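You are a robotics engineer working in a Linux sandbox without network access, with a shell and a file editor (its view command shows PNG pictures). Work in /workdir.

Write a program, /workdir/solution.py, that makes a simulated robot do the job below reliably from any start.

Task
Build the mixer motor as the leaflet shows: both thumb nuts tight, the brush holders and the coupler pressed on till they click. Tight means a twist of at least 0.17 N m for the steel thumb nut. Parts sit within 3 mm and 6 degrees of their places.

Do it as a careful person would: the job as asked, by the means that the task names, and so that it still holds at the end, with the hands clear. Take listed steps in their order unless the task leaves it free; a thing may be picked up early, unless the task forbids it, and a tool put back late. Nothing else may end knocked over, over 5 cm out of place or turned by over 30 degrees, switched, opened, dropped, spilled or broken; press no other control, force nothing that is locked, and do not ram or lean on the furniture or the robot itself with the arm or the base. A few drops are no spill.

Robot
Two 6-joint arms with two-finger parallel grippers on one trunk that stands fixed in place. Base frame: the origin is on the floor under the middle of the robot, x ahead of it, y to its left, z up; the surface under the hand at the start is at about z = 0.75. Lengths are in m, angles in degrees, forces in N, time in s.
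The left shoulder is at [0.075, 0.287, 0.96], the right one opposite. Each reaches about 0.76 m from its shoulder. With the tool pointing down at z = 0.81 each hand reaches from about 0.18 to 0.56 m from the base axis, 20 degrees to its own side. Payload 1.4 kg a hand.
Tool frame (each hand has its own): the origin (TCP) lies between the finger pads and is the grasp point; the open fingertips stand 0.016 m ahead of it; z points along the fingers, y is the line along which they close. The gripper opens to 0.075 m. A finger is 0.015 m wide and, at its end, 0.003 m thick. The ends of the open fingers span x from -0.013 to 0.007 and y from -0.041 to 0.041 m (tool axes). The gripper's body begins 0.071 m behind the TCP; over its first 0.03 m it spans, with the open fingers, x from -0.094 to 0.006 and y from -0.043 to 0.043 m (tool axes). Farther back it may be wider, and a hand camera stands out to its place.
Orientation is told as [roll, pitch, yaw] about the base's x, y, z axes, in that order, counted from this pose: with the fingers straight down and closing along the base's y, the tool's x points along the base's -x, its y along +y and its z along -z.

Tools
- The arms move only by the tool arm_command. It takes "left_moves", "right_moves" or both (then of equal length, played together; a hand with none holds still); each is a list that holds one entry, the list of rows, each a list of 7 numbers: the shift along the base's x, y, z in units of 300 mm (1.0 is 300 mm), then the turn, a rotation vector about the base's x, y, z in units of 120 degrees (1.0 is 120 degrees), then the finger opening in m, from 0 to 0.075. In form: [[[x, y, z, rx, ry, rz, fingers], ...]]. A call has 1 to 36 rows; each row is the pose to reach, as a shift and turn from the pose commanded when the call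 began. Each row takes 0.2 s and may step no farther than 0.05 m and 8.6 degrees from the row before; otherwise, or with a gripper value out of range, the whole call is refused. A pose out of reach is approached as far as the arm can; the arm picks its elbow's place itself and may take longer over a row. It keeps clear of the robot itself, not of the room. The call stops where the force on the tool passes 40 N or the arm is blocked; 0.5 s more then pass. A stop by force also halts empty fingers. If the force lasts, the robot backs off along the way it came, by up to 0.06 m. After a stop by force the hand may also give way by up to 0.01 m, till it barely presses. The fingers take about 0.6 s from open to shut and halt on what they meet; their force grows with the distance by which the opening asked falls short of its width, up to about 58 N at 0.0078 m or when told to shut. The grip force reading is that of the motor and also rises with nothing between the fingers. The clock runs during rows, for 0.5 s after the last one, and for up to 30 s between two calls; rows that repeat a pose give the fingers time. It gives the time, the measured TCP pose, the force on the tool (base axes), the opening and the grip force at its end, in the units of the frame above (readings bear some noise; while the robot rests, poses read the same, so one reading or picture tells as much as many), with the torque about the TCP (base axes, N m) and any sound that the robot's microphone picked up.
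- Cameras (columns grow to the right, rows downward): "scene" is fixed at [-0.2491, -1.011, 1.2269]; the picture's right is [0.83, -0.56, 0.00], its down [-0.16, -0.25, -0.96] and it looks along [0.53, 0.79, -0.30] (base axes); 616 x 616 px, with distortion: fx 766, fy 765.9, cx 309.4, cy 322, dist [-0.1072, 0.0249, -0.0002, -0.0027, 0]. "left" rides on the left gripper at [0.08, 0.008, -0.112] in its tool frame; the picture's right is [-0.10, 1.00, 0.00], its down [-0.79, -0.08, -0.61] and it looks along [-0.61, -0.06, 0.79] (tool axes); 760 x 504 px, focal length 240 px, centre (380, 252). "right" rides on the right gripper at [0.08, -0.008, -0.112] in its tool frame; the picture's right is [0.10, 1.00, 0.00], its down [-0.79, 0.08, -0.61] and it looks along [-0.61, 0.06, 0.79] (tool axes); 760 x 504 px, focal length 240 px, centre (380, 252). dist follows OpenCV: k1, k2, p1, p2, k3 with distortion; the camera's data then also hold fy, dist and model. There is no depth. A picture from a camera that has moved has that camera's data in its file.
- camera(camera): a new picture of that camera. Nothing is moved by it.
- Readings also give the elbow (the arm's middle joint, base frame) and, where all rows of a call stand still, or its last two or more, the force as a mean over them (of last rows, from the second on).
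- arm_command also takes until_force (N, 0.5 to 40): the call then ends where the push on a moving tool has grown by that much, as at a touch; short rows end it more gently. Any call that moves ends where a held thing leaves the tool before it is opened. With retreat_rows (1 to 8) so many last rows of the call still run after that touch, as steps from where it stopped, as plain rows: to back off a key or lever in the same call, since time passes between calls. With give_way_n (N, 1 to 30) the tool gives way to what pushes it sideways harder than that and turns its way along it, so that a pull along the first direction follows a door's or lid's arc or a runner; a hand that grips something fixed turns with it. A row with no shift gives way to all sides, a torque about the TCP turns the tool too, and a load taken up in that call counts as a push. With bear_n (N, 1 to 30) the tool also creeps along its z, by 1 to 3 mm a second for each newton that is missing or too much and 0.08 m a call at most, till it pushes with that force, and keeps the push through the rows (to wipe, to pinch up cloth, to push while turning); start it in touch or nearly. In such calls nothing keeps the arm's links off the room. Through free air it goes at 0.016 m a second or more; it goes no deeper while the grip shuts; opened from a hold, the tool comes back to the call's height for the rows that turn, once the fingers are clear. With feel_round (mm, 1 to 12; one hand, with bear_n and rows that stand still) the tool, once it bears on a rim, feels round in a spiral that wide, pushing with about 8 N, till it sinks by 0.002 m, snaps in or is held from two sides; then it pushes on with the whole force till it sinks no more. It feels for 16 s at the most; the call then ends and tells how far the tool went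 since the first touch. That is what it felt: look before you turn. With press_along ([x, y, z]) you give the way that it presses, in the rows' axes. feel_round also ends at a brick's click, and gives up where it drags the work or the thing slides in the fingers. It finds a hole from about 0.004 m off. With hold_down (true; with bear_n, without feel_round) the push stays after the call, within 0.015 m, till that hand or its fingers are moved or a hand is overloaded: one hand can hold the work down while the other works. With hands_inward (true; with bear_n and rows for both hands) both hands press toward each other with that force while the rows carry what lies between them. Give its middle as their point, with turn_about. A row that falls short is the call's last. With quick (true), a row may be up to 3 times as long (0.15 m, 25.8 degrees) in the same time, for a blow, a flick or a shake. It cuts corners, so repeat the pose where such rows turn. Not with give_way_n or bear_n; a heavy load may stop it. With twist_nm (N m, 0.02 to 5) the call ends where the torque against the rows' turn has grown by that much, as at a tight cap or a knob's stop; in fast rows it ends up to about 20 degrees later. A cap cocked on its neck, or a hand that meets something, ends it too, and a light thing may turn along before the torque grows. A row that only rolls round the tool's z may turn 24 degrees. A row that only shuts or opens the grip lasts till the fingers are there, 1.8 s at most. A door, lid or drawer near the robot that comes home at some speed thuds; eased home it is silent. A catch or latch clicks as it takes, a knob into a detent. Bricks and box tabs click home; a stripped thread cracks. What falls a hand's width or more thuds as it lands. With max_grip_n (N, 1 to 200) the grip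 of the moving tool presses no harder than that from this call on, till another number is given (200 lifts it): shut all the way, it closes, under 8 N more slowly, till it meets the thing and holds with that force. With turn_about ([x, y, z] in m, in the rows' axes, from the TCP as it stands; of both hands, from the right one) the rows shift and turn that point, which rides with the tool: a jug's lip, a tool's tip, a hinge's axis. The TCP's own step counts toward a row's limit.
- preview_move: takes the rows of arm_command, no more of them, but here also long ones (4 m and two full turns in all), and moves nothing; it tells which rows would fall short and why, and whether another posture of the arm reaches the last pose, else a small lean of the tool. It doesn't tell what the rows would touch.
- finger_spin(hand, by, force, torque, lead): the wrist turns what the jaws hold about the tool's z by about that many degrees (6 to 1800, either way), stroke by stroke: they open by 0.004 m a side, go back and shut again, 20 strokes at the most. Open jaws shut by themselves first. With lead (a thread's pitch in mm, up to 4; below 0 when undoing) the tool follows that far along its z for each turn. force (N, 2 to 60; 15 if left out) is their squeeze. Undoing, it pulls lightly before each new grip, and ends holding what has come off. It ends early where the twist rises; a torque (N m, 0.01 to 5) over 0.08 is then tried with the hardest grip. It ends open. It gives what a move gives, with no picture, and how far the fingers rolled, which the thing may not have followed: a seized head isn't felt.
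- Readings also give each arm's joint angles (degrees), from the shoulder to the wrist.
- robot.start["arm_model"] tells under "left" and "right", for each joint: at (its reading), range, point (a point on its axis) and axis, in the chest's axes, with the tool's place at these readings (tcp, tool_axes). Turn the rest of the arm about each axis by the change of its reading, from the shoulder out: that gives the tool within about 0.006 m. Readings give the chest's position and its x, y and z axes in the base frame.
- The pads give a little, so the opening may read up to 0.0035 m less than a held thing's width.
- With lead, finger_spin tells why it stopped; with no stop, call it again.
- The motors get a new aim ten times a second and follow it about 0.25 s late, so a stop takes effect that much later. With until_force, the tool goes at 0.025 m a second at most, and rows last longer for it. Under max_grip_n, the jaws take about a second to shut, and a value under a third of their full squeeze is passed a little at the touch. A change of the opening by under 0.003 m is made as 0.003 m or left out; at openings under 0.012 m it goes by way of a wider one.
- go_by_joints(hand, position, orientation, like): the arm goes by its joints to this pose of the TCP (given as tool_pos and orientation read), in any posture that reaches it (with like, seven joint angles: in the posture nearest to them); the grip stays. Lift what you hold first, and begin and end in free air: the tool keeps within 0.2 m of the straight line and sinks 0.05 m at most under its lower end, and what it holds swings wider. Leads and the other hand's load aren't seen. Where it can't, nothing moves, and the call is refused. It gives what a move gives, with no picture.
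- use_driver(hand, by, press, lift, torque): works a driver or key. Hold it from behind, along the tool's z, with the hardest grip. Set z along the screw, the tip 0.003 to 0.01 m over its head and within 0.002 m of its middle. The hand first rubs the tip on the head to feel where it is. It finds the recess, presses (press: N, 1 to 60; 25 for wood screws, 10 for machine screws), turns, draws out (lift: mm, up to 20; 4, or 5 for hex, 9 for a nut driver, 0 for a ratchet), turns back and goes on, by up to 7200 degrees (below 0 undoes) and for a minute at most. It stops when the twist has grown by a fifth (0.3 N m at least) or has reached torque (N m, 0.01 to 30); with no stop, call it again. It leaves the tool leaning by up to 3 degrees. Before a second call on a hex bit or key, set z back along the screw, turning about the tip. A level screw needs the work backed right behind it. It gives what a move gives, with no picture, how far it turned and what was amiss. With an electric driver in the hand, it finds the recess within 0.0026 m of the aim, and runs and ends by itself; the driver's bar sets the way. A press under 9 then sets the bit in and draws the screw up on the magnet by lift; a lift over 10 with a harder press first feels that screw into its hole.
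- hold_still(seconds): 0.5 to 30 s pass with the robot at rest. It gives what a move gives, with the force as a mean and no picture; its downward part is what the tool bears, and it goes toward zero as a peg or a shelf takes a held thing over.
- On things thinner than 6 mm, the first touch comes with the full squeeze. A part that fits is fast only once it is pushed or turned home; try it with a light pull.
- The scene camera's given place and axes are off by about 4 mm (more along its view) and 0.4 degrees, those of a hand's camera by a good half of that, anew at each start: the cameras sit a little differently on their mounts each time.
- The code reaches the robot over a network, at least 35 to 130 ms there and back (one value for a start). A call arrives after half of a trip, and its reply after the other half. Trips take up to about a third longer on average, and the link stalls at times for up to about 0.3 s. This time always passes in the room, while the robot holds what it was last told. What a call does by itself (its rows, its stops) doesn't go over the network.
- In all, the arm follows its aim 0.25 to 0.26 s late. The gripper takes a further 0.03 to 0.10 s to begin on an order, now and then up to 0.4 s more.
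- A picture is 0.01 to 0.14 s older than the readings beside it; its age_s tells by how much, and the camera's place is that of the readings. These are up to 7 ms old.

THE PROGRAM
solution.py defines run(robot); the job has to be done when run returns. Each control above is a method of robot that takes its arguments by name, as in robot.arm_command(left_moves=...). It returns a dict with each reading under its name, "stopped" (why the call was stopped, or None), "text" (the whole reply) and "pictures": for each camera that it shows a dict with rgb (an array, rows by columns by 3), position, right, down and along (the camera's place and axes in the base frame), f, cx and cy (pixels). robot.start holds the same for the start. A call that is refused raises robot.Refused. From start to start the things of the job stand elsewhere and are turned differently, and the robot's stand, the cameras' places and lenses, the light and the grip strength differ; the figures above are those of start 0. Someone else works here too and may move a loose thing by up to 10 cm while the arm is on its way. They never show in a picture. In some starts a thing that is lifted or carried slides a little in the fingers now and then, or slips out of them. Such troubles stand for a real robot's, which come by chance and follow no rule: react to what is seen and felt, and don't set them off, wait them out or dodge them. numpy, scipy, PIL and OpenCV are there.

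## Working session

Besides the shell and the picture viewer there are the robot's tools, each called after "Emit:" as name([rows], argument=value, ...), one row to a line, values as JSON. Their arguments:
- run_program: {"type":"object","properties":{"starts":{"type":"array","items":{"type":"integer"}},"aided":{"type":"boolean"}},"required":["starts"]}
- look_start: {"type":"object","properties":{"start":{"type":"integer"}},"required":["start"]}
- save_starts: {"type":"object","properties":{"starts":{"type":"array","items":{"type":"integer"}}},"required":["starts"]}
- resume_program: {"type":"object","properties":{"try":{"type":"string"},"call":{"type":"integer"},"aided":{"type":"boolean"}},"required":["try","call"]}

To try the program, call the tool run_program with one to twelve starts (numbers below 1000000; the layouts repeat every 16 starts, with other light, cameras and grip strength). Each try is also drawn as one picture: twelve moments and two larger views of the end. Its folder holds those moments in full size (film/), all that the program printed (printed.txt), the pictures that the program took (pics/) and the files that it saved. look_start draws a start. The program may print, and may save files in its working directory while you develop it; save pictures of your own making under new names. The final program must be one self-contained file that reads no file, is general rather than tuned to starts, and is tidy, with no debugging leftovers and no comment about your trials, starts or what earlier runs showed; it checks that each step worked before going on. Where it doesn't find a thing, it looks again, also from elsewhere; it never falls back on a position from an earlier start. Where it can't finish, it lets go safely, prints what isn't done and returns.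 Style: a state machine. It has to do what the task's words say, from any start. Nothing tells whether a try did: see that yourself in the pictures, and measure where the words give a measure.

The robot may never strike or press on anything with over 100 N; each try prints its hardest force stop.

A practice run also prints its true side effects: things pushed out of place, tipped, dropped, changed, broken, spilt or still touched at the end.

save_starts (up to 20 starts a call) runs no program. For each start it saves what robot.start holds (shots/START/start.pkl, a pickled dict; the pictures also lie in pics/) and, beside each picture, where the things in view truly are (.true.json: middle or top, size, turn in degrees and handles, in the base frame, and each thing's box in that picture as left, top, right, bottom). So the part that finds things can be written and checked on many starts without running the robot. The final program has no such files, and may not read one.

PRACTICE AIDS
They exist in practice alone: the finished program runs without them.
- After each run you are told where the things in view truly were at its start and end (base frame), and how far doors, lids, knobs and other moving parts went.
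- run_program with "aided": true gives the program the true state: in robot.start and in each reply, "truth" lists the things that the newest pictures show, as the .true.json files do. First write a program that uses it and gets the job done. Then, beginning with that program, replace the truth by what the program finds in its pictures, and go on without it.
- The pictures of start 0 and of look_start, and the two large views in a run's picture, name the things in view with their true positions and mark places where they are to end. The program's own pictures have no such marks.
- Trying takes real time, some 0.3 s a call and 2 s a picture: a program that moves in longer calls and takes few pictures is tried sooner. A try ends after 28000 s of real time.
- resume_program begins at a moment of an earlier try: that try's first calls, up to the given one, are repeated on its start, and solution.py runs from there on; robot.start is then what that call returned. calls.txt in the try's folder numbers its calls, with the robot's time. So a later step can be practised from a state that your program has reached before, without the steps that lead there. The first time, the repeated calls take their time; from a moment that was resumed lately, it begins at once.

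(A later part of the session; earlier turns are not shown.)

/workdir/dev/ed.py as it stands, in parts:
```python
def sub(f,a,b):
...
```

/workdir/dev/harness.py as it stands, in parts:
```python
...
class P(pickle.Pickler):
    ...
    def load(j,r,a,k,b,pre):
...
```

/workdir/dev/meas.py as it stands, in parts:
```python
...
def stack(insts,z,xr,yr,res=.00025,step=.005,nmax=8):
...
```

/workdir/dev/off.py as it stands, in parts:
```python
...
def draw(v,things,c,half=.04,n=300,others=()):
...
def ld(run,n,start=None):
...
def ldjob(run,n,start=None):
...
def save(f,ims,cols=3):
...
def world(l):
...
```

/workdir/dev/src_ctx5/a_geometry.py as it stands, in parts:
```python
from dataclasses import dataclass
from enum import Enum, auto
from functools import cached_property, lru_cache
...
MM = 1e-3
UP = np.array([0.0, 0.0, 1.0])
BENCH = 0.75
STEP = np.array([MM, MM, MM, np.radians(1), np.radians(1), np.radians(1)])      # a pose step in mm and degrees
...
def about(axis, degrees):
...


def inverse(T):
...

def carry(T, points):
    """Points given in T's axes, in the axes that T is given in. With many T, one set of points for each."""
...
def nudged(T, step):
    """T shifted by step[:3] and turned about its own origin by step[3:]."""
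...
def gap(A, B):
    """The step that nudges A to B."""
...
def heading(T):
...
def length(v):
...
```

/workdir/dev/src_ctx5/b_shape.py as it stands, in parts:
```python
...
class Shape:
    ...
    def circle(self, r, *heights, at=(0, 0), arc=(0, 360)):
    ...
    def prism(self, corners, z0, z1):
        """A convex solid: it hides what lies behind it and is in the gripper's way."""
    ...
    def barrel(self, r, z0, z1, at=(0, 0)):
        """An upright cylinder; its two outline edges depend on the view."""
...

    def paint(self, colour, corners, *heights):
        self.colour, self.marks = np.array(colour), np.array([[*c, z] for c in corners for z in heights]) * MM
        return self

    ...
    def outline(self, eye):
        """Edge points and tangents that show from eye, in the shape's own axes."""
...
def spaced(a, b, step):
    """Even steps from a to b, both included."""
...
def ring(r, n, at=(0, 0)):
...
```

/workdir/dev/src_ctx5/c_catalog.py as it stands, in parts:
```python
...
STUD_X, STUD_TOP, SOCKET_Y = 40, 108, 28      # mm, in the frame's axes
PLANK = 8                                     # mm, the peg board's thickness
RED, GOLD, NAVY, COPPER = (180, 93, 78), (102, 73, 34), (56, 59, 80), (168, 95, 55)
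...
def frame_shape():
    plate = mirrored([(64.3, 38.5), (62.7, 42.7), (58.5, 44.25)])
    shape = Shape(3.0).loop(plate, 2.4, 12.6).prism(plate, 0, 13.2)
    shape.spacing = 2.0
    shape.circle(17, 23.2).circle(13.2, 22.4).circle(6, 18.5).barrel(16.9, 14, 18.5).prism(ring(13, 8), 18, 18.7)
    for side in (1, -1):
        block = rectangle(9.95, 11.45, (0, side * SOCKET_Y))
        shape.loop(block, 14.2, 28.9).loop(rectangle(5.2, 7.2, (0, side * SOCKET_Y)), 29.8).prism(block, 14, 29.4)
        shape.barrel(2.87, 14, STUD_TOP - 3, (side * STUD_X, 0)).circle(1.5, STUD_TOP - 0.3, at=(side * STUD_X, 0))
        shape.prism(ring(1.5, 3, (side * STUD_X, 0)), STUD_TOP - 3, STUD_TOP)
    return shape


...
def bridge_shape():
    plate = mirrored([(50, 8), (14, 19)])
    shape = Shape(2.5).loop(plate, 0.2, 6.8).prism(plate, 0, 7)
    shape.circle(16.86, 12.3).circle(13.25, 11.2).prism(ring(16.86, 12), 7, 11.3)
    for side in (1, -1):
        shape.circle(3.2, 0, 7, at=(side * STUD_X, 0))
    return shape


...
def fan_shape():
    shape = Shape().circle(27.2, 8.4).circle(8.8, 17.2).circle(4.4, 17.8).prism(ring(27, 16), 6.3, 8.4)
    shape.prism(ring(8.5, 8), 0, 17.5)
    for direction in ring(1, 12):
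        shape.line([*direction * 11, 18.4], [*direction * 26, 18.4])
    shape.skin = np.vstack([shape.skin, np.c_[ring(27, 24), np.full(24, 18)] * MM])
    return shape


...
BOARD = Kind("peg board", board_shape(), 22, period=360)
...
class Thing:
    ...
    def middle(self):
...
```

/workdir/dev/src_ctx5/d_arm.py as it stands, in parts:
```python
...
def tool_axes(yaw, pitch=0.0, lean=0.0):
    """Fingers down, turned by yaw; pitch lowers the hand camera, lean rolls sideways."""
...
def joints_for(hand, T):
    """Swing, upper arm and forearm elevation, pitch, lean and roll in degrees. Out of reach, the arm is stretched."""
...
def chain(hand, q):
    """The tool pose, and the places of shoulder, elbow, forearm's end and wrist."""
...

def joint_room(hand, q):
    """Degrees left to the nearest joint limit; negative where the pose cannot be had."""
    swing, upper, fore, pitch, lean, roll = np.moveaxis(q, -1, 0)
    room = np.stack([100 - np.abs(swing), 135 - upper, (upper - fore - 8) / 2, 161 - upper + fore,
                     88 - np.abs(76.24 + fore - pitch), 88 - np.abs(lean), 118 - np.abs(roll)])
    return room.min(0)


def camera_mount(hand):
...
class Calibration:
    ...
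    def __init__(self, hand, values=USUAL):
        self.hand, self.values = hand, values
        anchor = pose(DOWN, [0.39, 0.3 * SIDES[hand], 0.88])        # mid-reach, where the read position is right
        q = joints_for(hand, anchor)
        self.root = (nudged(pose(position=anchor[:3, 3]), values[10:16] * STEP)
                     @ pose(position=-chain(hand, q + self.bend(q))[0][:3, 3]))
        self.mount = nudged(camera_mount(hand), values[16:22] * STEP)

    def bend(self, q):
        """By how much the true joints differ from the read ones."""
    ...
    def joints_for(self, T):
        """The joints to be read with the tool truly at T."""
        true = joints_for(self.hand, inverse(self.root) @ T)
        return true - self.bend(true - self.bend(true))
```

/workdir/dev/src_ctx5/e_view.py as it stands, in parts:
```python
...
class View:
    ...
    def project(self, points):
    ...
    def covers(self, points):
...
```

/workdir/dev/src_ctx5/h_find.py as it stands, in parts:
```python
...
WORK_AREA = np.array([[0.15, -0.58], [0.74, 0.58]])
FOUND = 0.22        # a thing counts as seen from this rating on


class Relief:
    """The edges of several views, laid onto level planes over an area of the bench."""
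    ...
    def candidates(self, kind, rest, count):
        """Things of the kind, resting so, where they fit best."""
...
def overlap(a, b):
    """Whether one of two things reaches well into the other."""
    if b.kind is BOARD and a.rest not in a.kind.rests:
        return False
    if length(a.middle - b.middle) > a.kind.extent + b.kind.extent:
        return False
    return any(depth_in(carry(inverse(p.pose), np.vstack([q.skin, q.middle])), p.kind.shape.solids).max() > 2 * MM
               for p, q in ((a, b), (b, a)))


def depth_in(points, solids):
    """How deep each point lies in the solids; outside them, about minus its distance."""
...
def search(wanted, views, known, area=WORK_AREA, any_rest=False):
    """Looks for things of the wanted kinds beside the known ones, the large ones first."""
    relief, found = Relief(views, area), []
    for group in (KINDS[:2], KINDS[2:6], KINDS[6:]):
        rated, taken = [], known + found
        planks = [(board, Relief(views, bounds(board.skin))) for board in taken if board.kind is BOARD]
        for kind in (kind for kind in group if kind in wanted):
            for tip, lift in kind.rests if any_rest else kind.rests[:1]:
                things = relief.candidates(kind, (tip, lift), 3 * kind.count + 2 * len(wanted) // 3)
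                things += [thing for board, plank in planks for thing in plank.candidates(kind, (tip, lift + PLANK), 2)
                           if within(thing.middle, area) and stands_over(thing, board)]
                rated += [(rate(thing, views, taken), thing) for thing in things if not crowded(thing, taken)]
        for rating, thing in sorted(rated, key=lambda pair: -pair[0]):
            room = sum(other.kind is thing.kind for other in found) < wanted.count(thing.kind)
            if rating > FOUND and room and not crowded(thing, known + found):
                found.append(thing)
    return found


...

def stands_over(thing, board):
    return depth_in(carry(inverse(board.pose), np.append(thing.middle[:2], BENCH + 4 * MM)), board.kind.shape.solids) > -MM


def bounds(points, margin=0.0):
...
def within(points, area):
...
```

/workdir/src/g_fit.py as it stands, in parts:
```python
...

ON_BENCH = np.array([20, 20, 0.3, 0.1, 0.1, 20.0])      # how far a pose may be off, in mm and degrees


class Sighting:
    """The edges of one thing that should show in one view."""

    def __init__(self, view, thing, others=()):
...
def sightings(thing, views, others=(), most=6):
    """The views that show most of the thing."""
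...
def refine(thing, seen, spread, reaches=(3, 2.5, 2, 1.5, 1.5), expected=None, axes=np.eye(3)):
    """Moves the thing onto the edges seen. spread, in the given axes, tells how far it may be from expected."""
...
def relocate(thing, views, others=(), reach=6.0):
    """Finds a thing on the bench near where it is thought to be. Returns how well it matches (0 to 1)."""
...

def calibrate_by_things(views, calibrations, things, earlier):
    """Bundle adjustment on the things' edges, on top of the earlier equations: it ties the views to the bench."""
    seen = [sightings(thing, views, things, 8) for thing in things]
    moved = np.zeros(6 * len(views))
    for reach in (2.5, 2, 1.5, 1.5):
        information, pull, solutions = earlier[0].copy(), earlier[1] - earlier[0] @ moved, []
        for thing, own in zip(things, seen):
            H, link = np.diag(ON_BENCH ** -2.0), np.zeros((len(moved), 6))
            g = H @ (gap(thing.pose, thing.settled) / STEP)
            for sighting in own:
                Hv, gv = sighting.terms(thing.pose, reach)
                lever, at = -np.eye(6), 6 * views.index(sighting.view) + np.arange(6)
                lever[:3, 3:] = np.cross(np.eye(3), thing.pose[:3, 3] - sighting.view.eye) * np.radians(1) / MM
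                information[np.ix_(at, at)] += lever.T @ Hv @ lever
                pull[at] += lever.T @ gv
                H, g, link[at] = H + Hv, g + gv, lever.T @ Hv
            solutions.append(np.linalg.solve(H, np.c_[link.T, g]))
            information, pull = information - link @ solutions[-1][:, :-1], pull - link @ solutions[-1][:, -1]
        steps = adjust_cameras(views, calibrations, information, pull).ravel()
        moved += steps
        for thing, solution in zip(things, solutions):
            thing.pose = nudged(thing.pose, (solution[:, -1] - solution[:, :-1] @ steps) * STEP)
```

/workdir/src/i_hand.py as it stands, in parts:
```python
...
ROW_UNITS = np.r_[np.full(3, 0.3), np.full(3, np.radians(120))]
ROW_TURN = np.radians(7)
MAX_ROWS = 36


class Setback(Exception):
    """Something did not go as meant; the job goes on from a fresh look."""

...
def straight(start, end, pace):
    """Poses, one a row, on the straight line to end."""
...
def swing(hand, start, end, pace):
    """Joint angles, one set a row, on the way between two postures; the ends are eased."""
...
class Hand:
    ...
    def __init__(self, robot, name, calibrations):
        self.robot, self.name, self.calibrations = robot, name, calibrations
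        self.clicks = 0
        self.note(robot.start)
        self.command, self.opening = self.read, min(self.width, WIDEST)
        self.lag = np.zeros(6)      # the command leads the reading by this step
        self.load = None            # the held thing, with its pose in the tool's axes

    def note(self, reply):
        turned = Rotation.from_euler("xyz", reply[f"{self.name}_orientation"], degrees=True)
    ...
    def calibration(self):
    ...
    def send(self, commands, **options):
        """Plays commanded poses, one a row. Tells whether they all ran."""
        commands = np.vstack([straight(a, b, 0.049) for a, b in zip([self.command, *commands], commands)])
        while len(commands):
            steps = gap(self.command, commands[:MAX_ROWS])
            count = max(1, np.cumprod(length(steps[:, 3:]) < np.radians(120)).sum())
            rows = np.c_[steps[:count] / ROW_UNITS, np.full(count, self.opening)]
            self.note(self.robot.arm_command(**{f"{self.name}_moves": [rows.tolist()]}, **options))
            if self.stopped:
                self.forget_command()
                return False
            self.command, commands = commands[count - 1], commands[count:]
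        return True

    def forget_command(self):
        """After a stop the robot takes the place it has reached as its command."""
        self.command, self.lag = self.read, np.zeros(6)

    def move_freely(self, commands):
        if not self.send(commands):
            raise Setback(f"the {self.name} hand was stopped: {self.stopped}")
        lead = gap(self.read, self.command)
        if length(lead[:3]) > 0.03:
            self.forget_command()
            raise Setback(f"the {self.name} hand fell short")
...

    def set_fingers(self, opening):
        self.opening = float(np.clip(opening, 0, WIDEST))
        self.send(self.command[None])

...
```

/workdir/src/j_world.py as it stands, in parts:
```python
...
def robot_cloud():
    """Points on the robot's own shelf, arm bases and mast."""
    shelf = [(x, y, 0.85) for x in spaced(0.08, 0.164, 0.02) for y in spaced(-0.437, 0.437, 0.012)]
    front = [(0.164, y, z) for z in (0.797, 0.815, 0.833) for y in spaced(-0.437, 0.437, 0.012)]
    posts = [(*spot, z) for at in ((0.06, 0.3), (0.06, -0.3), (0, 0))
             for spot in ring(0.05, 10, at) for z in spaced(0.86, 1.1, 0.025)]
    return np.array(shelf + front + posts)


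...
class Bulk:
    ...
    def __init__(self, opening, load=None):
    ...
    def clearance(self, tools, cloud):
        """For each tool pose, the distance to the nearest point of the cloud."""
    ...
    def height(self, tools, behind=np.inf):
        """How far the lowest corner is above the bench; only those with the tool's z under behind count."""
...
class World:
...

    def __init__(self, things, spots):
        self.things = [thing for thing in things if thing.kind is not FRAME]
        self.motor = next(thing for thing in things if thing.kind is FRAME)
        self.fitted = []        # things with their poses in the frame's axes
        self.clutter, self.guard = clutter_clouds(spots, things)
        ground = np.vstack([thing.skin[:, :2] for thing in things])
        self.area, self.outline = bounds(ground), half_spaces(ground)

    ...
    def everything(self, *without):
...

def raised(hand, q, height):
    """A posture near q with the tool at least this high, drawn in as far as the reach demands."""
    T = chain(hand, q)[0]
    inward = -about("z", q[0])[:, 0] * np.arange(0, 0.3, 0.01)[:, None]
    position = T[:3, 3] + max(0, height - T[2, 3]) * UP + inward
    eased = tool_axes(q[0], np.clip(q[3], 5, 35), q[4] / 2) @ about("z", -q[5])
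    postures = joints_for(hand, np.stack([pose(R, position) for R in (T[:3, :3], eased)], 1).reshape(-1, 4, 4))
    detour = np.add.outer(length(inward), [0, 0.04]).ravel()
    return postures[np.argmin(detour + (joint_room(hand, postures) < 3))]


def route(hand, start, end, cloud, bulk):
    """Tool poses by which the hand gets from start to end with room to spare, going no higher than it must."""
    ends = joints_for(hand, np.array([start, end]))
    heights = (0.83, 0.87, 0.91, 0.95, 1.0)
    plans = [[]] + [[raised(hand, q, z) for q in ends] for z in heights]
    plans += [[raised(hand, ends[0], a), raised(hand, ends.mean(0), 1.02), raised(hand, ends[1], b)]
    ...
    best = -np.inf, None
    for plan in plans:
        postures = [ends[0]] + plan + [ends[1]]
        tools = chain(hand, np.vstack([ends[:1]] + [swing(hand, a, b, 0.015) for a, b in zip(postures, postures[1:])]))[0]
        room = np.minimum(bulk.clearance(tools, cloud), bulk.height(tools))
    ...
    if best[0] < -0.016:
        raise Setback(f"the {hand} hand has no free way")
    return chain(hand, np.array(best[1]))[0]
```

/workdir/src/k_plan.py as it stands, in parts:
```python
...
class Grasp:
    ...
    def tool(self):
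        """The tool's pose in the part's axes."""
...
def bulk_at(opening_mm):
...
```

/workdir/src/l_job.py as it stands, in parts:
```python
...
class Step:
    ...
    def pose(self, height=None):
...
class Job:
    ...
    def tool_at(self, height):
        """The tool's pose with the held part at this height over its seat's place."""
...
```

```bash
cd /workdir/dev; python3 -c "
from off import *
L=pickle.load(open('../runs/026_start39/moves.pkl','rb'))
j=ldjob('026',428,39);h=j.hand;M=j.world.motor.pose
for l in L:
    if 428<=l['n']<=440 or 474<=l['n']<=489:
        T=h.calibration.tool_at(joints_for('right',l['r']));p=inverse(M)@T@inverse(j.move.grasp.tool)
        print(l['n'],(p[:3,3]*1e3).round(1),round(heading(p)),'lead',gap(l['r'],l['c'])/STEP,'F',l['F'],'w %.1f'%(l['w']*1e3))
"; grep -n "twist" ../runs/026_start3[3468]/out.txt | cut -c1-75 | sed 's/arm_command.*//' | awk '{printf "%s %s %s %s| ", substr($1,18,2),$2,$4,$6} END{print ""}'
```

```text
430 [ 39.7   0.1 102.9] -113 lead [  0.09   0.2  -14.37  -0.17  -0.61  -0.83] F [0.5 0.9 0.8] w 23.8
431 [ 40.   -0.2 102.6] -114 lead [ -0.31   0.2  -14.07   0.11  -0.53  -0.23] F [-0.4 -1.7 -0.4] w 34.8
433 [41.  -0.7 96.3] 108 lead [ -1.3   -0.38 -12.41   0.56  -0.35   0.27] F [-0.2 -0.2 -1.5] w 34.8
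434 [39.6 -0.3 96.8] 108 lead [ -0.     0.22 -12.81   0.78  -0.37   0.07] F [1.3 1.1 0.8] w 23.5
436 [39.9  0.5 96.1] -113 lead [  0.19  -0.4  -10.47   0.29  -0.79  -0.63] F [ 1.6  0.5 -0.5] w 23.5
437 [40.8  0.  96.8] -114 lead [ -0.71  -0.6  -11.27   0.18  -0.41   0.07] F [ 0.6 -0.5 -0.2] w 35.4
439 [41.8 -0.6 98.7] 107 lead [ -1.8   -0.78 -13.18   0.25  -0.28   0.57] F [0.5 1.1 0.2] w 35.4
440 [39.4 -1.1 98.2] 108 lead [ -0.4    1.02 -12.58   0.76  -0.6    0.37] F [-0.1  0.  -0.7] w 23.6
475 [ 41.2  -0.6 100.1] 108 lead [ -1.3   -0.38 -12.91   0.22  -0.14   0.37] F [0.4 1.2 0.1] w 35.4
476 [39.8 -1.2 99.6] 108 lead [ -0.7    0.92 -12.31   0.56  -0.35   0.37] F [-1.   0.5  0.4] w 23.6
478 [40.1  0.6 99.2] -113 lead [ -0.01  -0.4  -12.15  -0.21  -0.83  -0.83] F [-0.6 -0.2  0.1] w 23.6
479 [41.6 -0.7 99.3] -114 lead [ -1.81  -0.4  -12.35  -0.16  -0.3   -0.02] F [0.8 0.2 0.2] w 34.7
481 [42.  -0.4 99.1] 108 lead [ -1.8   -1.08 -12.16   0.27  -0.05   0.47] F [ 0.8  1.6 -0.4] w 34.7
482 [39.5 -0.9 99. ] 108 lead [ -0.4    0.82 -11.96   0.67  -0.54   0.27] F [-0.6 -0.3  0.1] w 23.6
484 [39.5  0.2 98. ] -86 lead [0. 0. 0. 0. 0. 0.] F [-0.6  0.   0.1] w 23.6
485 [40.5  0.2 98.9] -86 lead [-0.7  -0.6  -0.9   0.    0.14 -0.3 ] F [-1.6 -0.2  0.5] w 34.7
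487 [42.6 24.7 87.6] 109 lead [ 13.4  -19.48  -0.61  -3.71  -2.53  -1.36] F [-2.4  5.3  1.8] w 34.5
488 [40.8 19.6 87.5] 109 lead [ 11.4  -14.58  -0.41  -3.04  -2.59  -1.39] F [-2.8  2.   1.6] w 16.3
489 [ 41.2  18.8 147.3] 110 lead [-1.01  0.12  3.45  0.26 -0.16 -0.52] F [ 0.2 -0.4 -0.3] w 16.3
33 #705  | 33 #709 0.10 -1.6| 33 #710 0.17 -2.1| 33 #711 0.28 -2.2| 33 #712 0.30 -2.6| 33 #713 0.41 -3.1| 33 #810  | 33 #814 0.12 -1.6| 33 #815 0.10 -1.3| 33 #816 0.18 -1.8| 33 #817 0.24 -2.1| 33 #818 0.31 -2.7| 33 #819 0.40 -2.9| 34 #453  | 34 #457 0.05 -1.5| 34 #458 0.09 -1.9| 34 #459 0.19 -2.5| 34 #460 0.25 -2.7| 34 #461 0.29 -3.1| 34 #462 0.34 -3.7| 34 #556  | 34 #560 0.14 -1.3| 34 #561 0.24 -2.0| 34 #562 0.22 -2.4| 34 #563 0.15 -2.0| 34 #564 0.10 -1.1| 34 #565 0.22 -1.9| 34 #566 0.28 -2.8| 34 #567 0.34 -3.0| 36 #524  | 36 #528 0.14 -1.6| 36 #529 0.27 -2.2| 36 #530 0.33 -2.6| 36 #531 0.37 -2.9| 38 #567  | 38 #571 0.21 -2.0| 38 #572 0.26 -2.5| 38 #573 0.24 -2.3| 38 #574 0.13 -1.8| 38 #575 0.17 -1.8| 38 #576 0.30 -2.8| 38 #577 0.37 -3.2| 38 #695  | 38 #699 0.18 -1.7| 38 #700 0.22 -1.9| 38 #701 0.09 -1.4| 38 #702 0.20 -2.0| 38 #703 0.29 -2.5| 38 #704 0.46 -3.1| 
```

```bash
cd /workdir/dev; cat > t26.py <<'E'
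from off import *
L=pickle.load(open('../runs/026_start39/moves.pkl','rb'));j=ldjob('026',391,39)
for l in L:
    if 386<=l['n']<=396:
        T=l['c'];q=joints_for(l['hand'],T);print(l['n'],(T[:3,3]*1e3).round(),(l['r'][:3,3]*1e3).round(),'yaw',round(heading(T@pose(DOWN))),q.round(),bulk_at(56).clearance(T[None],robot_cloud())*1e3,(chain(l['hand'],q)[1][2:]*1e3).round().tolist())
j=ldjob('026',71,35);M=j.world.motor;ims=[]
for n in sorted(int(f[-8:-4]) for f in glob.glob('../runs/026_start35/v/*')):
    if 71<n<=77:
        v=ld('026',n,35);p=M.pose;m=relocate(M,[v],j.world.things,4);m2=refine(M,sightings(M,[v],j.world.things),AS_SEEN,(2,1.5,1.5),M.settled);print(n,m,m2,gap(p,M.pose)/STEP);ims.append(draw(v,[M],M.pose[:3,3]+[0,0,.02],.08,500))
save('/tmp/a.png',ims,2)
E
python3 t26.py; grep -n "motor match" ../runs/026_start3*/out.txt | awk '{print $5}' | sort | uniq -c | head -8
```

```text
387 [203. -22. 797.] [204. -19. 800.] yaw 43 [ 60.  61. -37.   2.   1. -17.] [1.97] [[233.0, 1.0, 1038.0], [234.0, 3.0, 964.0]]
389 [202. -24. 788.] [203. -23. 790.] yaw 43 [ 60.  60. -40.   1.   0. -17.] [0.06] [[232.0, -0.0, 1029.0], [233.0, 1.0, 955.0]]
390 [201. -24. 772.] [203. -22. 776.] yaw 43 [ 60.  58. -43.   1.   0. -18.] [-0.44] [[231.0, 0.0, 1013.0], [232.0, 2.0, 939.0]]
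391 [201. -24. 767.] [203. -22. 776.] yaw 43 [ 60.  57. -44.   1.   0. -18.] [-0.57] [[231.0, -0.0, 1008.0], [232.0, 2.0, 934.0]]
392 [201. -24. 764.] [203. -22. 776.] yaw 43 [ 60.  57. -44.   2.   0. -18.] [0.23] [[230.0, -0.0, 1005.0], [231.0, 1.0, 932.0]]
393 [200. -24. 761.] [203. -22. 776.] yaw 43 [ 60.  57. -45.   2.   0. -18.] [-0.5] [[230.0, -1.0, 1003.0], [231.0, 1.0, 929.0]]
394 [200. -24. 759.] [203. -22. 776.] yaw 43 [ 60.  56. -45.   2.   0. -18.] [-1.1] [[229.0, -1.0, 1000.0], [230.0, 1.0, 926.0]]
395 [200. -24. 759.] [203. -22. 775.] yaw 43 [ 60.  56. -45.   2.   0. -18.] [-1.1] [[229.0, -1.0, 1000.0], [230.0, 1.0, 926.0]]
73 0.5814751572299071 0.5895391443245356 [-1.79 -1.45 -1.05  0.06  0.04  0.01]
76 0.04669447648854739 0.05050327547707548 [-4.08  1.42  0.86  0.04  0.05  0.52]
      1 0.23
      1 0.27
      2 0.30
      2 0.31
      3 0.32
      2 0.33
      3 0.34
      3 0.35
```

View /tmp/a.png

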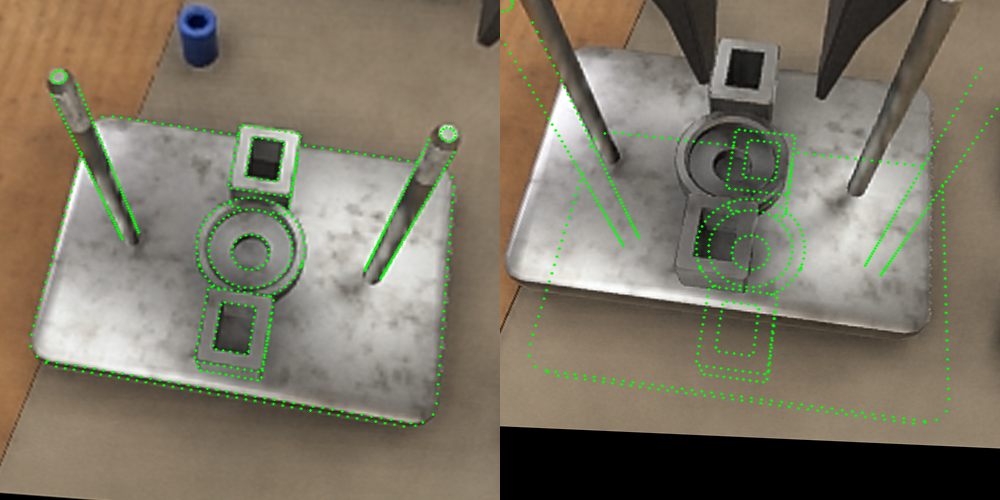

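```bash
cd /workdir/dev; sed -n '/== #71 HAUL/,/== #113/p' ../runs/026_start35/out.txt | cut -c1-220 | head -40; python3 -c "
from off import *
for n in (73,76):
    v=ld('026',n,35);print(n,v.tool[:3,3]*1e3,[(t['centre'],t['yaw']) for t in v.truth if t['name']=='motor frame'])
j=ldjob('026',71,35);print(j.world.motor.pose[:3,3],j.hauling.tool[:3,3],j.hauling.shift)"
```

```text
== #71 HAUL t=126 real=160 cpu=25 
   #73 motor match 0.59 shift [-1.79 -1.45 -1.05  0.06  0.04  0.01] part at None None
   #74 fingers 30.0 -> 30.2 0.1
Setback in HAUL: the motor is not where it was
   TRUTH frame [0.455, -0.031] -84.0 t0: 
== #76 RECOVER t=134 real=167 cpu=25 
== #77 FIND t=136 real=169 cpu=25 
   #87 UPDATE lost [] found [] missing []
      truth []
== #87 PLAN t=152 real=186 cpu=26 
== #87 HAUL t=152 real=186 cpu=26 
   #88 arm_command {} None ['right hand out of reach, approached as far as the arm can: row 5 (row 5: joint 4 at its end (1 is at the shoulder); short by 0.004 m and 3.0 degrees)']
Setback in HAUL: the right hand fell short
   TRUTH frame [0.455, -0.031] -84.0 t0: 
== #88 RECOVER t=155 real=188 cpu=26 
== #88 FIND t=155 real=188 cpu=26 
== #88 PLAN t=155 real=188 cpu=26 
== #88 HAUL t=155 real=189 cpu=26 
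   #90 motor match 0.59 shift [-3.53 -1.   -1.21 -0.14  0.14  0.25] part at None None
   #91 fingers 30.0 -> 30.2 0.2
   #93 motor match 0.59 shift [ 2.58 -1.03  1.49  0.07 -0.29 -0.26] part at None None
   #95 arrive miss [-0.09 -1.23  0.58  0.04 -0.12 -0.26]
   #97 arrive miss [ 0.46 -0.63  0.23 -0.19  0.05  0.01]
   #98 fingers 11.0 -> 19.9 46.6
   #99 work () at 36.5903290561962 miss [-26.83   2.62  -0.95  -0.3    5.24   0.95] F [ 8.7  3.1 -0.4]
   #100 work () at 35.32152419549743 miss [-3.01  0.62  1.27  0.08  0.21  0.12] F [ 0. -1.  0.]
   #101 fingers 30.0 -> 30.0 0.2
   #103 motor match 0.64 shift [ 2.41 -0.23  0.9  -0.12 -0.25 -0.  ] part at None None
   TRUTH frame [0.425, -0.026] -86.0 t0: 
== #104 PLAN t=175 real=208 cpu=27 
== #104 PICK t=175 real=212 cpu=29 bearing right pitch 40 turn 0 cost 5.9 -> (0, 0, 19)
   #107 arrive miss [ 1.61 -0.81 -0.91  0.04  0.34  0.14]
   #110 arrive miss [0.46 0.91 0.22 0.39 0.03 0.13]
   #111 fingers 17.0 -> 24.6 52.3
== #113 FIT t=187 real=222 cpu=29 
73 [472.75 -34.62 882.42] [([0.455, -0.031, 0.804], -84.0)]
76 [486.31 -25.25 820.75] [([0.455, -0.031, 0.804], -84.0)]
[ 0.46 -0.03  0.75] [ 0.48 -0.03  0.79] [-0.05  0.01  0.  ]
```

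```bash
cd /workdir/dev; ls ../runs/026_start35/pics | sed -n '50,66p' | tr '\n' ' '; sed -n 70,78p ../runs/026_start35/calls.txt; python3 -c "
from off import *
import json
L=pickle.load(open('../runs/026_start35/moves.pkl','rb'))
for l in L:
    if 72<=l['n']<=77: print(l['n'],l['c'][:3,3]*1e3,l['r'][:3,3]*1e3,l['F'],l['rows'][:,:3,3].round(3).tolist())
for n in (73,76):
    v=ld('026',n,35);print(n,(chain('right',v.joints)[0]@camera_mount('right'))[:3,3])
for f in sorted(glob.glob('../runs/026_start35/pics/*right.json'))[13:22]:
    d=json.load(open(f));print(f[-14:],d.get('position'),d.get('age_s'))
"
```

```text
058_right.png 061_right.json 061_right.png 063_right.json 063_right.png 068_right.json 068_right.png 075_right.json 075_right.png 078_right.json 078_right.png 087_right.json 087_right.png 090_right.json 090_right.png 093_right.json 093_right.png 70 126.3 s arm_command
71 126.5 s camera
72 130.6 s arm_command
73 130.7 s camera
74 132.3 s arm_command
75 133.8 s arm_command
76 133.9 s camera
77 136.2 s arm_command
78 139.1 s arm_command
72 [473.98 -37.76 884.46] [473.7 -39.1 882.2] [-1.2 -0.8  1.2] [[0.47, -0.04, 0.897], [0.473, -0.038, 0.888], [0.474, -0.038, 0.884]]
74 [473.98 -37.76 884.46] [475.4 -37.2 887.1] [0.1 0.3 1.3] [[0.474, -0.038, 0.884]]
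75 [481.1  -32.97 808.89] [487.2 -29.2 820.1] [-2.9 -2.6  0.7] [[0.482, -0.033, 0.834], [0.482, -0.033, 0.815], [0.481, -0.033, 0.809]]
77 [482.02 -33.36 884.81] [481.6 -34.7 884.7] [ 1.4  1.  -1.3] [[0.482, -0.033, 0.863], [0.482, -0.033, 0.874], [0.482, -0.033, 0.885]]
73 [ 0.39 -0.06  0.99]
76 [ 0.39 -0.05  0.92]
068_right.json [0.328, -0.1117, 0.9335] 0.037
075_right.json [0.329, -0.1116, 0.8839] 0.023
078_right.json [0.3468, -0.3651, 0.9235] 0.021
087_right.json [0.3491, -0.3671, 0.9351] 0.02
090_right.json [0.3855, -0.0562, 0.9853] 0.028
093_right.json [0.3931, -0.0505, 0.9166] 0.047
097_right.json [0.3252, -0.1398, 1.0166] 0.032
099_right.json [0.3128, 0.0369, 1.0217] 0.042
101_right.json [0.4237, -0.0853, 0.9911] 0.022
```

```bash
cd /workdir/dev; python3 -c "
from off import *
import json
np.set_printoptions(precision=4)
for n,f in ((73,90),(76,93)):
    v=ld('026',n,35);C=chain('right',v.joints)[0]@camera_mount('right');d=json.load(open('../runs/026_start35/pics/%03d_right.json'%f))
    P=pose(np.c_[d['right'],d['down'],d['along']],d['position']);print(gap(C,P)/STEP,v.joints)
    a=cv2.imread('../runs/026_start35/pics/%03d_right.png'%f)[...,::-1];print(np.abs(a.astype(int)-v.rgb).mean())
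L=pickle.load(open('../runs/026_start35/moves.pkl','rb'))
for l in L:
    if 72<=l['n']<=77: print(l['n'],gap(l['r'],l['c'])/STEP,joints_for('right',l['c']))
# all pictures: reading vs camera data
for s in range(32,40):
    fs=sorted(glob.glob('../runs/026_start%d/pics/*.json'%s));D=[json.load(open(f)) for f in fs if 'true' not in f];D=[d for d in D if 'position' in d];P=np.array([d['position'] for d in D]);out=[]
    for f in sorted(glob.glob('../runs/026_start%d/v/*'%s)):
        p=pickle.load(open(f,'rb'));C=chain(p['hand'],p['joints'])[0]@camera_mount(p['hand']);out.append(length(P-C[:3,3]).min()*1e3)
    print(s,len(out),np.percentile(out,[50,90,99,100]))
"
```

```text
[ 0.4921  0.6276 -0.4167 -0.0002 -0.1175 -0.1318] [ 30.97    20.2897  17.0782   4.7979  -2.4989 -24.2794]
0.0
[-0.2011 -0.956  -1.8126 -0.3598  0.4877 -0.1863] [ 31.2023  25.0474  -1.6923   8.1004  -2.7362 -24.5416]
0.0
72 [ 0.2833  1.3433  2.255   0.08   -0.3804  0.0764] [ 31.1277  19.0877  18.8966   5.1619  -2.6332 -24.3494]
74 [-1.4167 -0.5567 -2.645  -0.5175  0.4565  0.1241] [ 31.1277  19.0877  18.8966   5.1619  -2.6332 -24.3494]
75 [ -6.1034  -3.7663 -11.2102  -1.3858   2.5868   0.1422] [ 31.1509  22.1677  -1.6224   5.1779  -2.5614 -24.3669]
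77 [ 0.4207  1.3408  0.1132 -0.1684  0.0007  0.2262] [ 31.1499  19.0428  19.0428   7.0364  -2.8465 -24.4043]
32 190 [0.5064 0.9998 1.4014 1.8537]
33 272 [0.9766 1.4238 2.0637 2.8791]
34 156 [1.1162 1.5978 1.9635 2.0535]
35 159 [0.5856 1.1568 2.0341 2.3518]
36 170 [1.2432 1.6483 1.8527 1.9475]
37 143 [1.0173 1.4153 1.6496 1.8805]
38 258 [1.0326 1.4871 1.8117 2.2356]
39 301 [0.9733 1.4325 1.8013 2.2319]
```

```bash
cd /workdir/dev; python3 -c "
from off import *
j=ldjob('026',71,35);ims=[]
for n in (76,93):
    v=ld('026',n,35);im=cv2.resize(v.rgb[...,::-1],None,fx=1.5,fy=1.5).copy();print(v.joints,v.tool[:3,3])
    for t in j.world.everything():
        X=carry(t.pose,t.kind.shape.outline(carry(inverse(t.pose),v.eye))[0]);X=X[v.covers(X)]
        for u in v.project(X): cv2.circle(im,tuple((u*1.5).astype(int)),1,(0,255,0),-1)
    ims.append(im[100:650,150:990])
save('/tmp/a.png',ims,1)"
```

```text
[ 31.2   25.05  -1.69   8.1   -2.74 -24.54] [ 0.49 -0.03  0.82]
[ 31.02  20.67   0.71   5.46  -2.24 -24.2 ] [ 0.48 -0.03  0.81]
```

View /tmp/a.png

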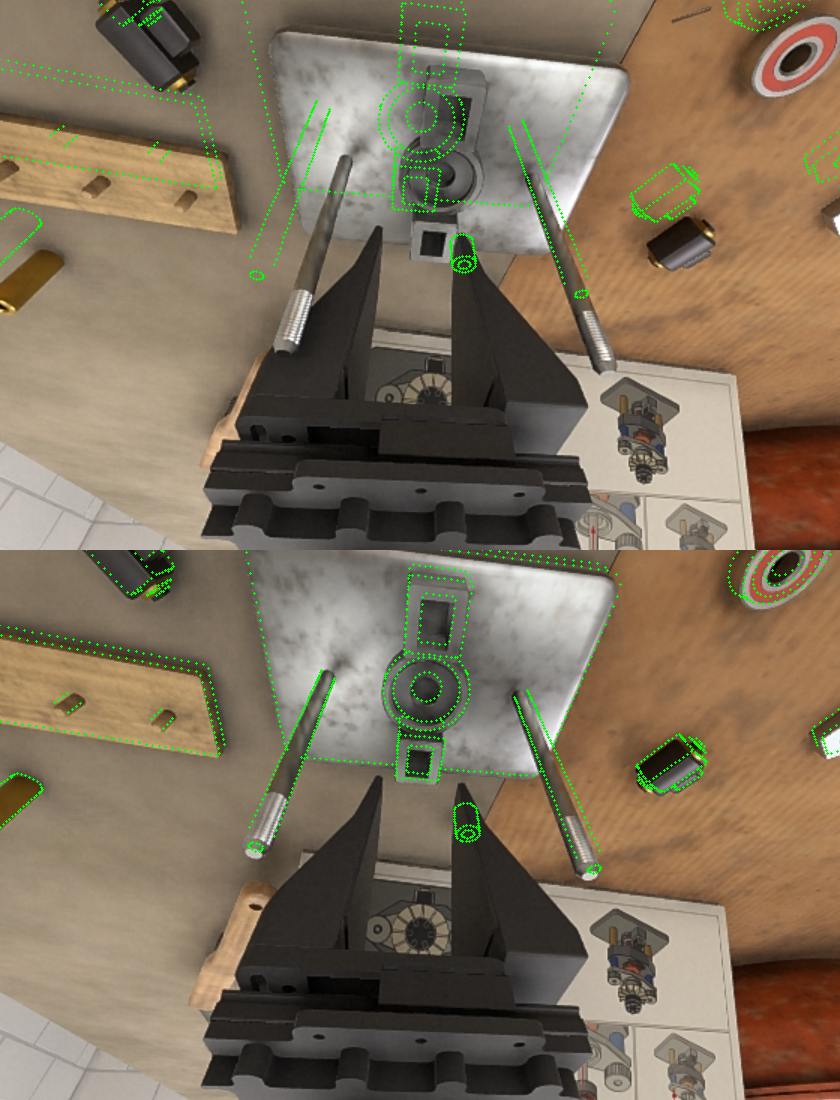

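```bash
cd /workdir; cp -r src dev/src_ctx6; cat > /tmp/e1.py <<'E'
import sys; sys.path.insert(0,'/workdir/dev')
from ed import sub
sub('src/a_geometry.py','from dataclasses import dataclass\n','import re\nfrom copy import copy\nfrom dataclasses import dataclass, replace\n')
# shapes
sub('src/b_shape.py','''    def paint(self''','''    def rim(self, r, z):
        """A thin round wall's top: it is in the gripper's way, but hides nothing."""
        self.skin = np.vstack([self.skin, np.insert(ring(r, 32), 2, z, axis=1) * MM])
        return self

    def paint(self''')
sub('src/c_catalog.py','.barrel(16.9, 14, 18.5).prism(ring(13, 8), 18, 18.7)','.barrel(16.9, 14, 18.5).prism(ring(13, 8), 18, 18.7).rim(15, 24)')
sub('src/c_catalog.py','.prism(ring(16.86, 12), 7, 11.3)','.prism(ring(16.86, 12), 7, 11.3).rim(15, 13)')
sub('src/c_catalog.py','''    shape.skin = np.vstack([shape.skin, np.c_[ring(27, 24), np.full(24, 18)] * MM])
    return shape
''','''    return shape.rim(27, 18)
''')
# arm
sub('src/d_arm.py','def joint_room(hand, q):','def joint_room(q):')
sub('src/d_arm.py','''        self.root = (nudged(pose(position=anchor[:3, 3]), values[10:16] * STEP)
                     @ pose(position=-chain(hand, q + self.bend(q))[0][:3, 3]))
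''','''        self.usual_bend = self.bend(q)
        self.root = (nudged(pose(position=anchor[:3, 3]), values[10:16] * STEP)
                     @ pose(position=-chain(hand, q + self.usual_bend)[0][:3, 3]))
''')
sub('src/d_arm.py','''        return true - self.bend(true - self.bend(true))''','''        return true - self.bend(true - self.bend(true))

    def rough_joints(self, T):
        """As joints_for, but quick for many poses."""
        return joints_for(self.hand, inverse(self.root) @ T) - self.usual_bend''')
# fit
sub('src/g_fit.py','''def calibrate_by_things(''','''def see_again(thing, view, others, reaches):
    """Finds a thing in one view, the nearest likeness first. Its pose takes in what the view's own place is off by."""
    before, best = thing.settled, (0.0, thing.pose)
    for reach in reaches:
        thing.pose = before
        relocate(thing, [view], others, reach)
        match = refine(thing, sightings(thing, [view], others), AS_SEEN, (2, 1.5, 1.5), before)
        if match > max(best[0] + 0.15, FOUND):
            best = match, thing.pose
        if match > 2 * FOUND:
            break
    thing.pose = best[1]
    return best[0]


def calibrate_by_things(''')
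sub('src/g_fit.py','''in mm and degrees


class Sighting''','''in mm and degrees
AS_SEEN = np.array([2.5, 2.5, 1.2, 0.25, 0.25, 10])     # the same for a known thing, with the camera's error
FOUND = 0.22                                            # a thing counts as seen from this match on


class Sighting''')
sub('src/h_find.py','''FOUND = 0.22        # a thing counts as seen from this rating on
''','''LEDGES = {"peg board": PLANK, "frame": PLATE_TOP, "motor": PLATE_TOP}       # mm; other things may lie on these
''')
sub('src/c_catalog.py','''PLANK = 8                                     # mm, the peg board's thickness''','''PLANK, PLATE_TOP = 8, 14                      # mm, how thick the peg board and the frame's plate are''')
sub('src/h_find.py','''    """Whether one of two things reaches well into the other."""
    if b.kind is BOARD and a.rest not in a.kind.rests:
        return False
    if length(a.middle - b.middle) > a.kind.extent + b.kind.extent:
        return False
    return any(depth_in(carry(inverse(p.pose), np.vstack([q.skin, q.middle])), p.kind.shape.solids).max() > 2 * MM
               for p, q in ((a, b), (b, a)))
''','''    """Whether one of two things reaches well into the other; a peg may."""
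    if length(a.middle - b.middle) > a.kind.extent + b.kind.extent:
        return False
    tests = [(b, a.skin)] if b.kind is BOARD else [(p, np.vstack([q.skin, q.middle])) for p, q in ((a, b), (b, a))]
    return any(depth_in(carry(inverse(p.pose), points), p.kind.shape.solids).max() > 2 * MM for p, points in tests)
''')
sub('src/h_find.py','''        planks = [(board, Relief(views, bounds(board.skin))) for board in taken if board.kind is BOARD]
''','''        ledges = [(base, Relief(views, bounds(base.skin))) for base in taken
                  if base.kind.name in LEDGES and (any_rest or base.kind is BOARD) and within(base.skin, area).any()]
''')
sub('src/h_find.py','''                things += [thing for board, plank in planks for thing in plank.candidates(kind, (tip, lift + PLANK), 2)
                           if within(thing.middle, area) and stands_over(thing, board)]
''','''                things += [thing for base, ledge in ledges
                           for thing in ledge.candidates(kind, (tip, lift + LEDGES[base.kind.name]), 6 if any_rest else 2)
                           if stands_over(thing, base)]
''')
sub('src/h_find.py','''def stands_over(thing, board):
    return depth_in(carry(inverse(board.pose), np.append(thing.middle[:2], BENCH + 4 * MM)), board.kind.shape.solids) > -MM''','''def stands_over(thing, base):
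    return depth_in(carry(inverse(base.pose), np.append(thing.middle[:2], BENCH + 4 * MM)), base.kind.shape.solids) > -MM''')
# hand
sub('src/i_hand.py','''MAX_ROWS = 36
''','''MAX_ROWS = 36
MOTOR_STIFFNESS = np.array([78, 78, 78, 10, 10, 10])        # N m per radian
MOTOR_TURNS = np.eye(6)                                     # a motor that tilts its link tilts those beyond it too
MOTOR_TURNS[1, 2] = MOTOR_TURNS[1, 3] = MOTOR_TURNS[2, 3] = 1
''')
sub('src/i_hand.py','''        self.load = None            # the held thing, with its pose in the tool's axes
''','''        self.load = None            # the held thing, with its pose in the tool's axes
        self.gripped = None         # that pose when it was gripped or last slid
''')
sub('src/i_hand.py','''        """Plays commanded poses, one a row. Tells whether they all ran."""
        commands = np.vstack([straight(a, b, 0.049) for a, b in zip([self.command, *commands], commands)])
        while len(commands):
            steps = gap(self.command, commands[:MAX_ROWS])
            count = max(1, np.cumprod(length(steps[:, 3:]) < np.radians(120)).sum())
            rows = np.c_[steps[:count] / ROW_UNITS, np.full(count, self.opening)]
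            self.note(self.robot.arm_command(**{f"{self.name}_moves": [rows.tolist()]}, **options))
            if self.stopped:
                self.forget_command()
                return False
            self.command, commands = commands[count - 1], commands[count:]
        return True

    def forget_command(self):
        """After a stop the robot takes the place it has reached as its command."""
        self.command, self.lag = self.read, np.zeros(6)

    def move_freely(self, commands):
        if not self.send(commands):
            raise Setback(f"the {self.name} hand was stopped: {self.stopped}")
        lead = gap(self.read, self.command)
        if length(lead[:3]) > 0.03:
''','''        """Plays commanded poses, one a row, and passes over a few that are out of reach. Tells whether it got through."""
        skips = 0
        while len(commands):
            commands = np.vstack([straight(a, b, 0.049) for a, b in zip([self.command, *commands], commands)])
            steps = gap(self.command, commands[:MAX_ROWS])
            count = max(1, np.cumprod(length(steps[:, 3:]) < np.radians(120)).sum())
            rows = np.c_[steps[:count] / ROW_UNITS, np.full(count, self.opening)]
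            self.note(self.robot.arm_command(**{f"{self.name}_moves": [rows.tolist()]}, **options))
            short = re.search(r"out of reach.*?row (\\d+)", self.text)
            self.command = commands[count - 1]
            if self.stopped or short:
                self.forget_command()
                skips += 1
            if self.stopped or skips > 6:
                return False
            commands = commands[int(short[1]) if short else count:]
        return True

    def forget_command(self):
        """After a stop the robot takes the place it has reached as its command."""
        self.command, self.lag = self.read, np.zeros(6)

    def move_freely(self, commands):
        if not self.send(commands):
            raise Setback(f"the {self.name} hand was stopped: {self.stopped or 'out of reach'}")
        lead = gap(self.read, self.command)
        if length(gap(self.read, commands[-1])[:3]) > 0.03:
''')
sub('src/i_hand.py','''    def set_fingers(self''','''    def push(self, T, point, force):
        """Has the tool, held up at T, push straight down at point (in its axes), by aiming each motor past its place."""
        q = self.calibration.joints_for(T)
        heights = carry(chain(self.name, q + 0.01 * np.vstack([np.zeros(6), MOTOR_TURNS]))[0], point[None])[:, 0, 2]
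        torques = -force * (heights[1:] - heights[0]) / np.radians(0.01)
        end = nudged(chain(self.name, q + np.degrees(torques / MOTOR_STIFFNESS) @ MOTOR_TURNS)[0], self.lag)
        return self.send(np.vstack([straight(self.command, end, 3.5 * MM), end[None]]))

    def set_fingers(self''')
# world
sub('src/j_world.py','''    """Points on the robot's own shelf, arm bases and mast."""
    shelf = [(x, y, 0.85) for x in spaced(0.08, 0.164, 0.02) for y in spaced(-0.437, 0.437, 0.012)]
    front = [(0.164, y, z) for z in (0.797, 0.815, 0.833) for y in spaced(-0.437, 0.437, 0.012)]
''','''    """Points on the robot's own shelf, arm bases and mast, with the distance that it keeps from them."""
    shelf = [(x, y, 0.858) for x in spaced(0.08, 0.172, 0.02) for y in spaced(-0.445, 0.445, 0.012)]
    front = [(0.172, y, z) for z in (0.797, 0.812, 0.827, 0.842) for y in spaced(-0.445, 0.445, 0.012)]
''')
sub('src/j_world.py','''    def __init__(self, things, spots):
''','''    def __init__(self, things, spots, arms):
        self.arms = arms        # each hand's calibration
        self.shunned = []       # tool poses at which something has gone wrong
''')
s=open('/workdir/src/j_world.py').read();i=s.index('def raised(')
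s=s[:i]+'''def raised(arm, q, height):
    """A posture near q with the tool at least this high, drawn in as far as the reach demands."""
    T = chain(arm.hand, q)[0]
    inward = -about("z", q[0])[:, 0] * np.arange(0, 0.3, 0.01)[:, None]
    position = T[:3, 3] + max(0, height - T[2, 3]) * UP + inward
    eased = tool_axes(q[0], np.clip(q[3], 5, 35), q[4] / 2) @ about("z", -q[5])
    postures = joints_for(arm.hand, np.stack([pose(R, position) for R in (T[:3, :3], eased)], 1).reshape(-1, 4, 4))
    detour = np.add.outer(length(inward), [0, 0.04]).ravel()
    return postures[np.argmin(detour + (joint_room(postures) < min(4, joint_room(q)).clip(2)))]


def route(arm, start, end, cloud, bulk):
    """Postures by which the arm gets from one posture to another with room to spare, going no higher than it must."""
    heights = (0.83, 0.87, 0.91, 0.95, 1.0)
    plans = [[]] + [[raised(arm, start, z), raised(arm, end, z)] for z in heights]
    plans += [[raised(arm, start, a), raised(arm, (start + end) / 2, 1.02), raised(arm, end, b)]
              for a in heights[::2] for b in heights[::2]]
    best = -np.inf, None
    for plan in plans:
        postures = [start] + plan + [end]
        tools = arm.tool_at(np.vstack([start] + [swing(arm.hand, a, b, 0.015) for a, b in zip(postures, postures[1:])]))
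        room = np.minimum(bulk.clearance(tools, cloud), bulk.height(tools))
        gone = np.r_[0, np.cumsum(length(np.diff(tools[:, :3, 3], axis=0)))]
        needed = np.minimum(0.024, np.minimum(room[0] + 0.15 * gone, room[-1] + 0.15 * (gone[-1] - gone)))
        best = max(best, ((room - needed).min(), postures[1:]), key=lambda pair: pair[0])
        if best[0] > -2 * MM:
            break
    if best[0] < -0.016:
        raise Setback(f"the {arm.hand} hand has no free way")
    return best[1]
'''
s=s.replace('min(4, joint_room(q)).clip(2)','np.clip(joint_room(q), 2, 4)').replace('def raised(arm, q','def raised(hand, q').replace('chain(arm.hand, q)[0]\n    inward','chain(hand, q)[0]\n    inward').replace('postures = joints_for(arm.hand, np.stack','postures = joints_for(hand, np.stack')
s=s.replace('''    heights = (0.83, 0.87, 0.91, 0.95, 1.0)
''','''    hand, heights = arm.hand, (0.83, 0.87, 0.91, 0.95, 1.0)
''').replace('raised(arm, ','raised(hand, ').replace('swing(arm.hand','swing(hand').replace('the {arm.hand} hand','the {hand} hand')
open('/workdir/src/j_world.py','w').write(s)
E
python3 /tmp/e1.py; cat dev/t6.py; cat dev/build.py
```

```text
from off import *
Rb.Refused=KeyError
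for s in map(int,sys.argv[1:]):
    j=Job(Rb);j.world=W=world(s);out=[];t0=time.time()
    while len(out)<45:
        try: st=j.plan()
        except Setback as e:
            out.append(j.stages[0][0].kind.name[:5]+' FAIL');step=j.stages[0].pop();W.add_fitted(Thing(step.kind,step.pose()));W.things.remove([t for t in W.things if t.kind is step.kind][0]);continue
        if st is State.FINISH: break
        if st is State.PLAN: out.append('guard');continue
        if st is State.HAUL: W.motor.pose=shifted(W.motor.pose,j.hauling.shift);j.hauls+=1;out.append('HAUL');continue
        m=j.move;t=m.source.thing;out.append('%s %s%d %.0f%s'%(t.kind.name[:3],m.hand[0],m.grasp.pitch,m.cost,'' if j.step else '>'))
        W.things.remove(t)
        if j.step:
            if t.kind is NUT: j.hand=j.hands[m.hand];y=j.stroke();out[-1]+=' s%d'%(y[0]-y[-1])
            W.add_fitted(Thing(t.kind,j.step.pose()));j.stages[0].remove(j.step);j.carries=0
        else: u=m.target.thing;W.things.append(Thing(u.kind,u.settled,u.rest))
    print(s,'%.0fs'%(time.time()-t0),'|'.join(out),flush=True)
import glob,sys
def source(): return ''.join(open(f).read() for f in sorted(glob.glob('/workdir/src/*.py')))
def load(ns):
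    for f in sorted(glob.glob('/workdir/src/*.py')): exec(compile(open(f).read(),f,'exec'),ns)
if __name__=='__main__': open('/workdir/solution.py','w').write(source())
```

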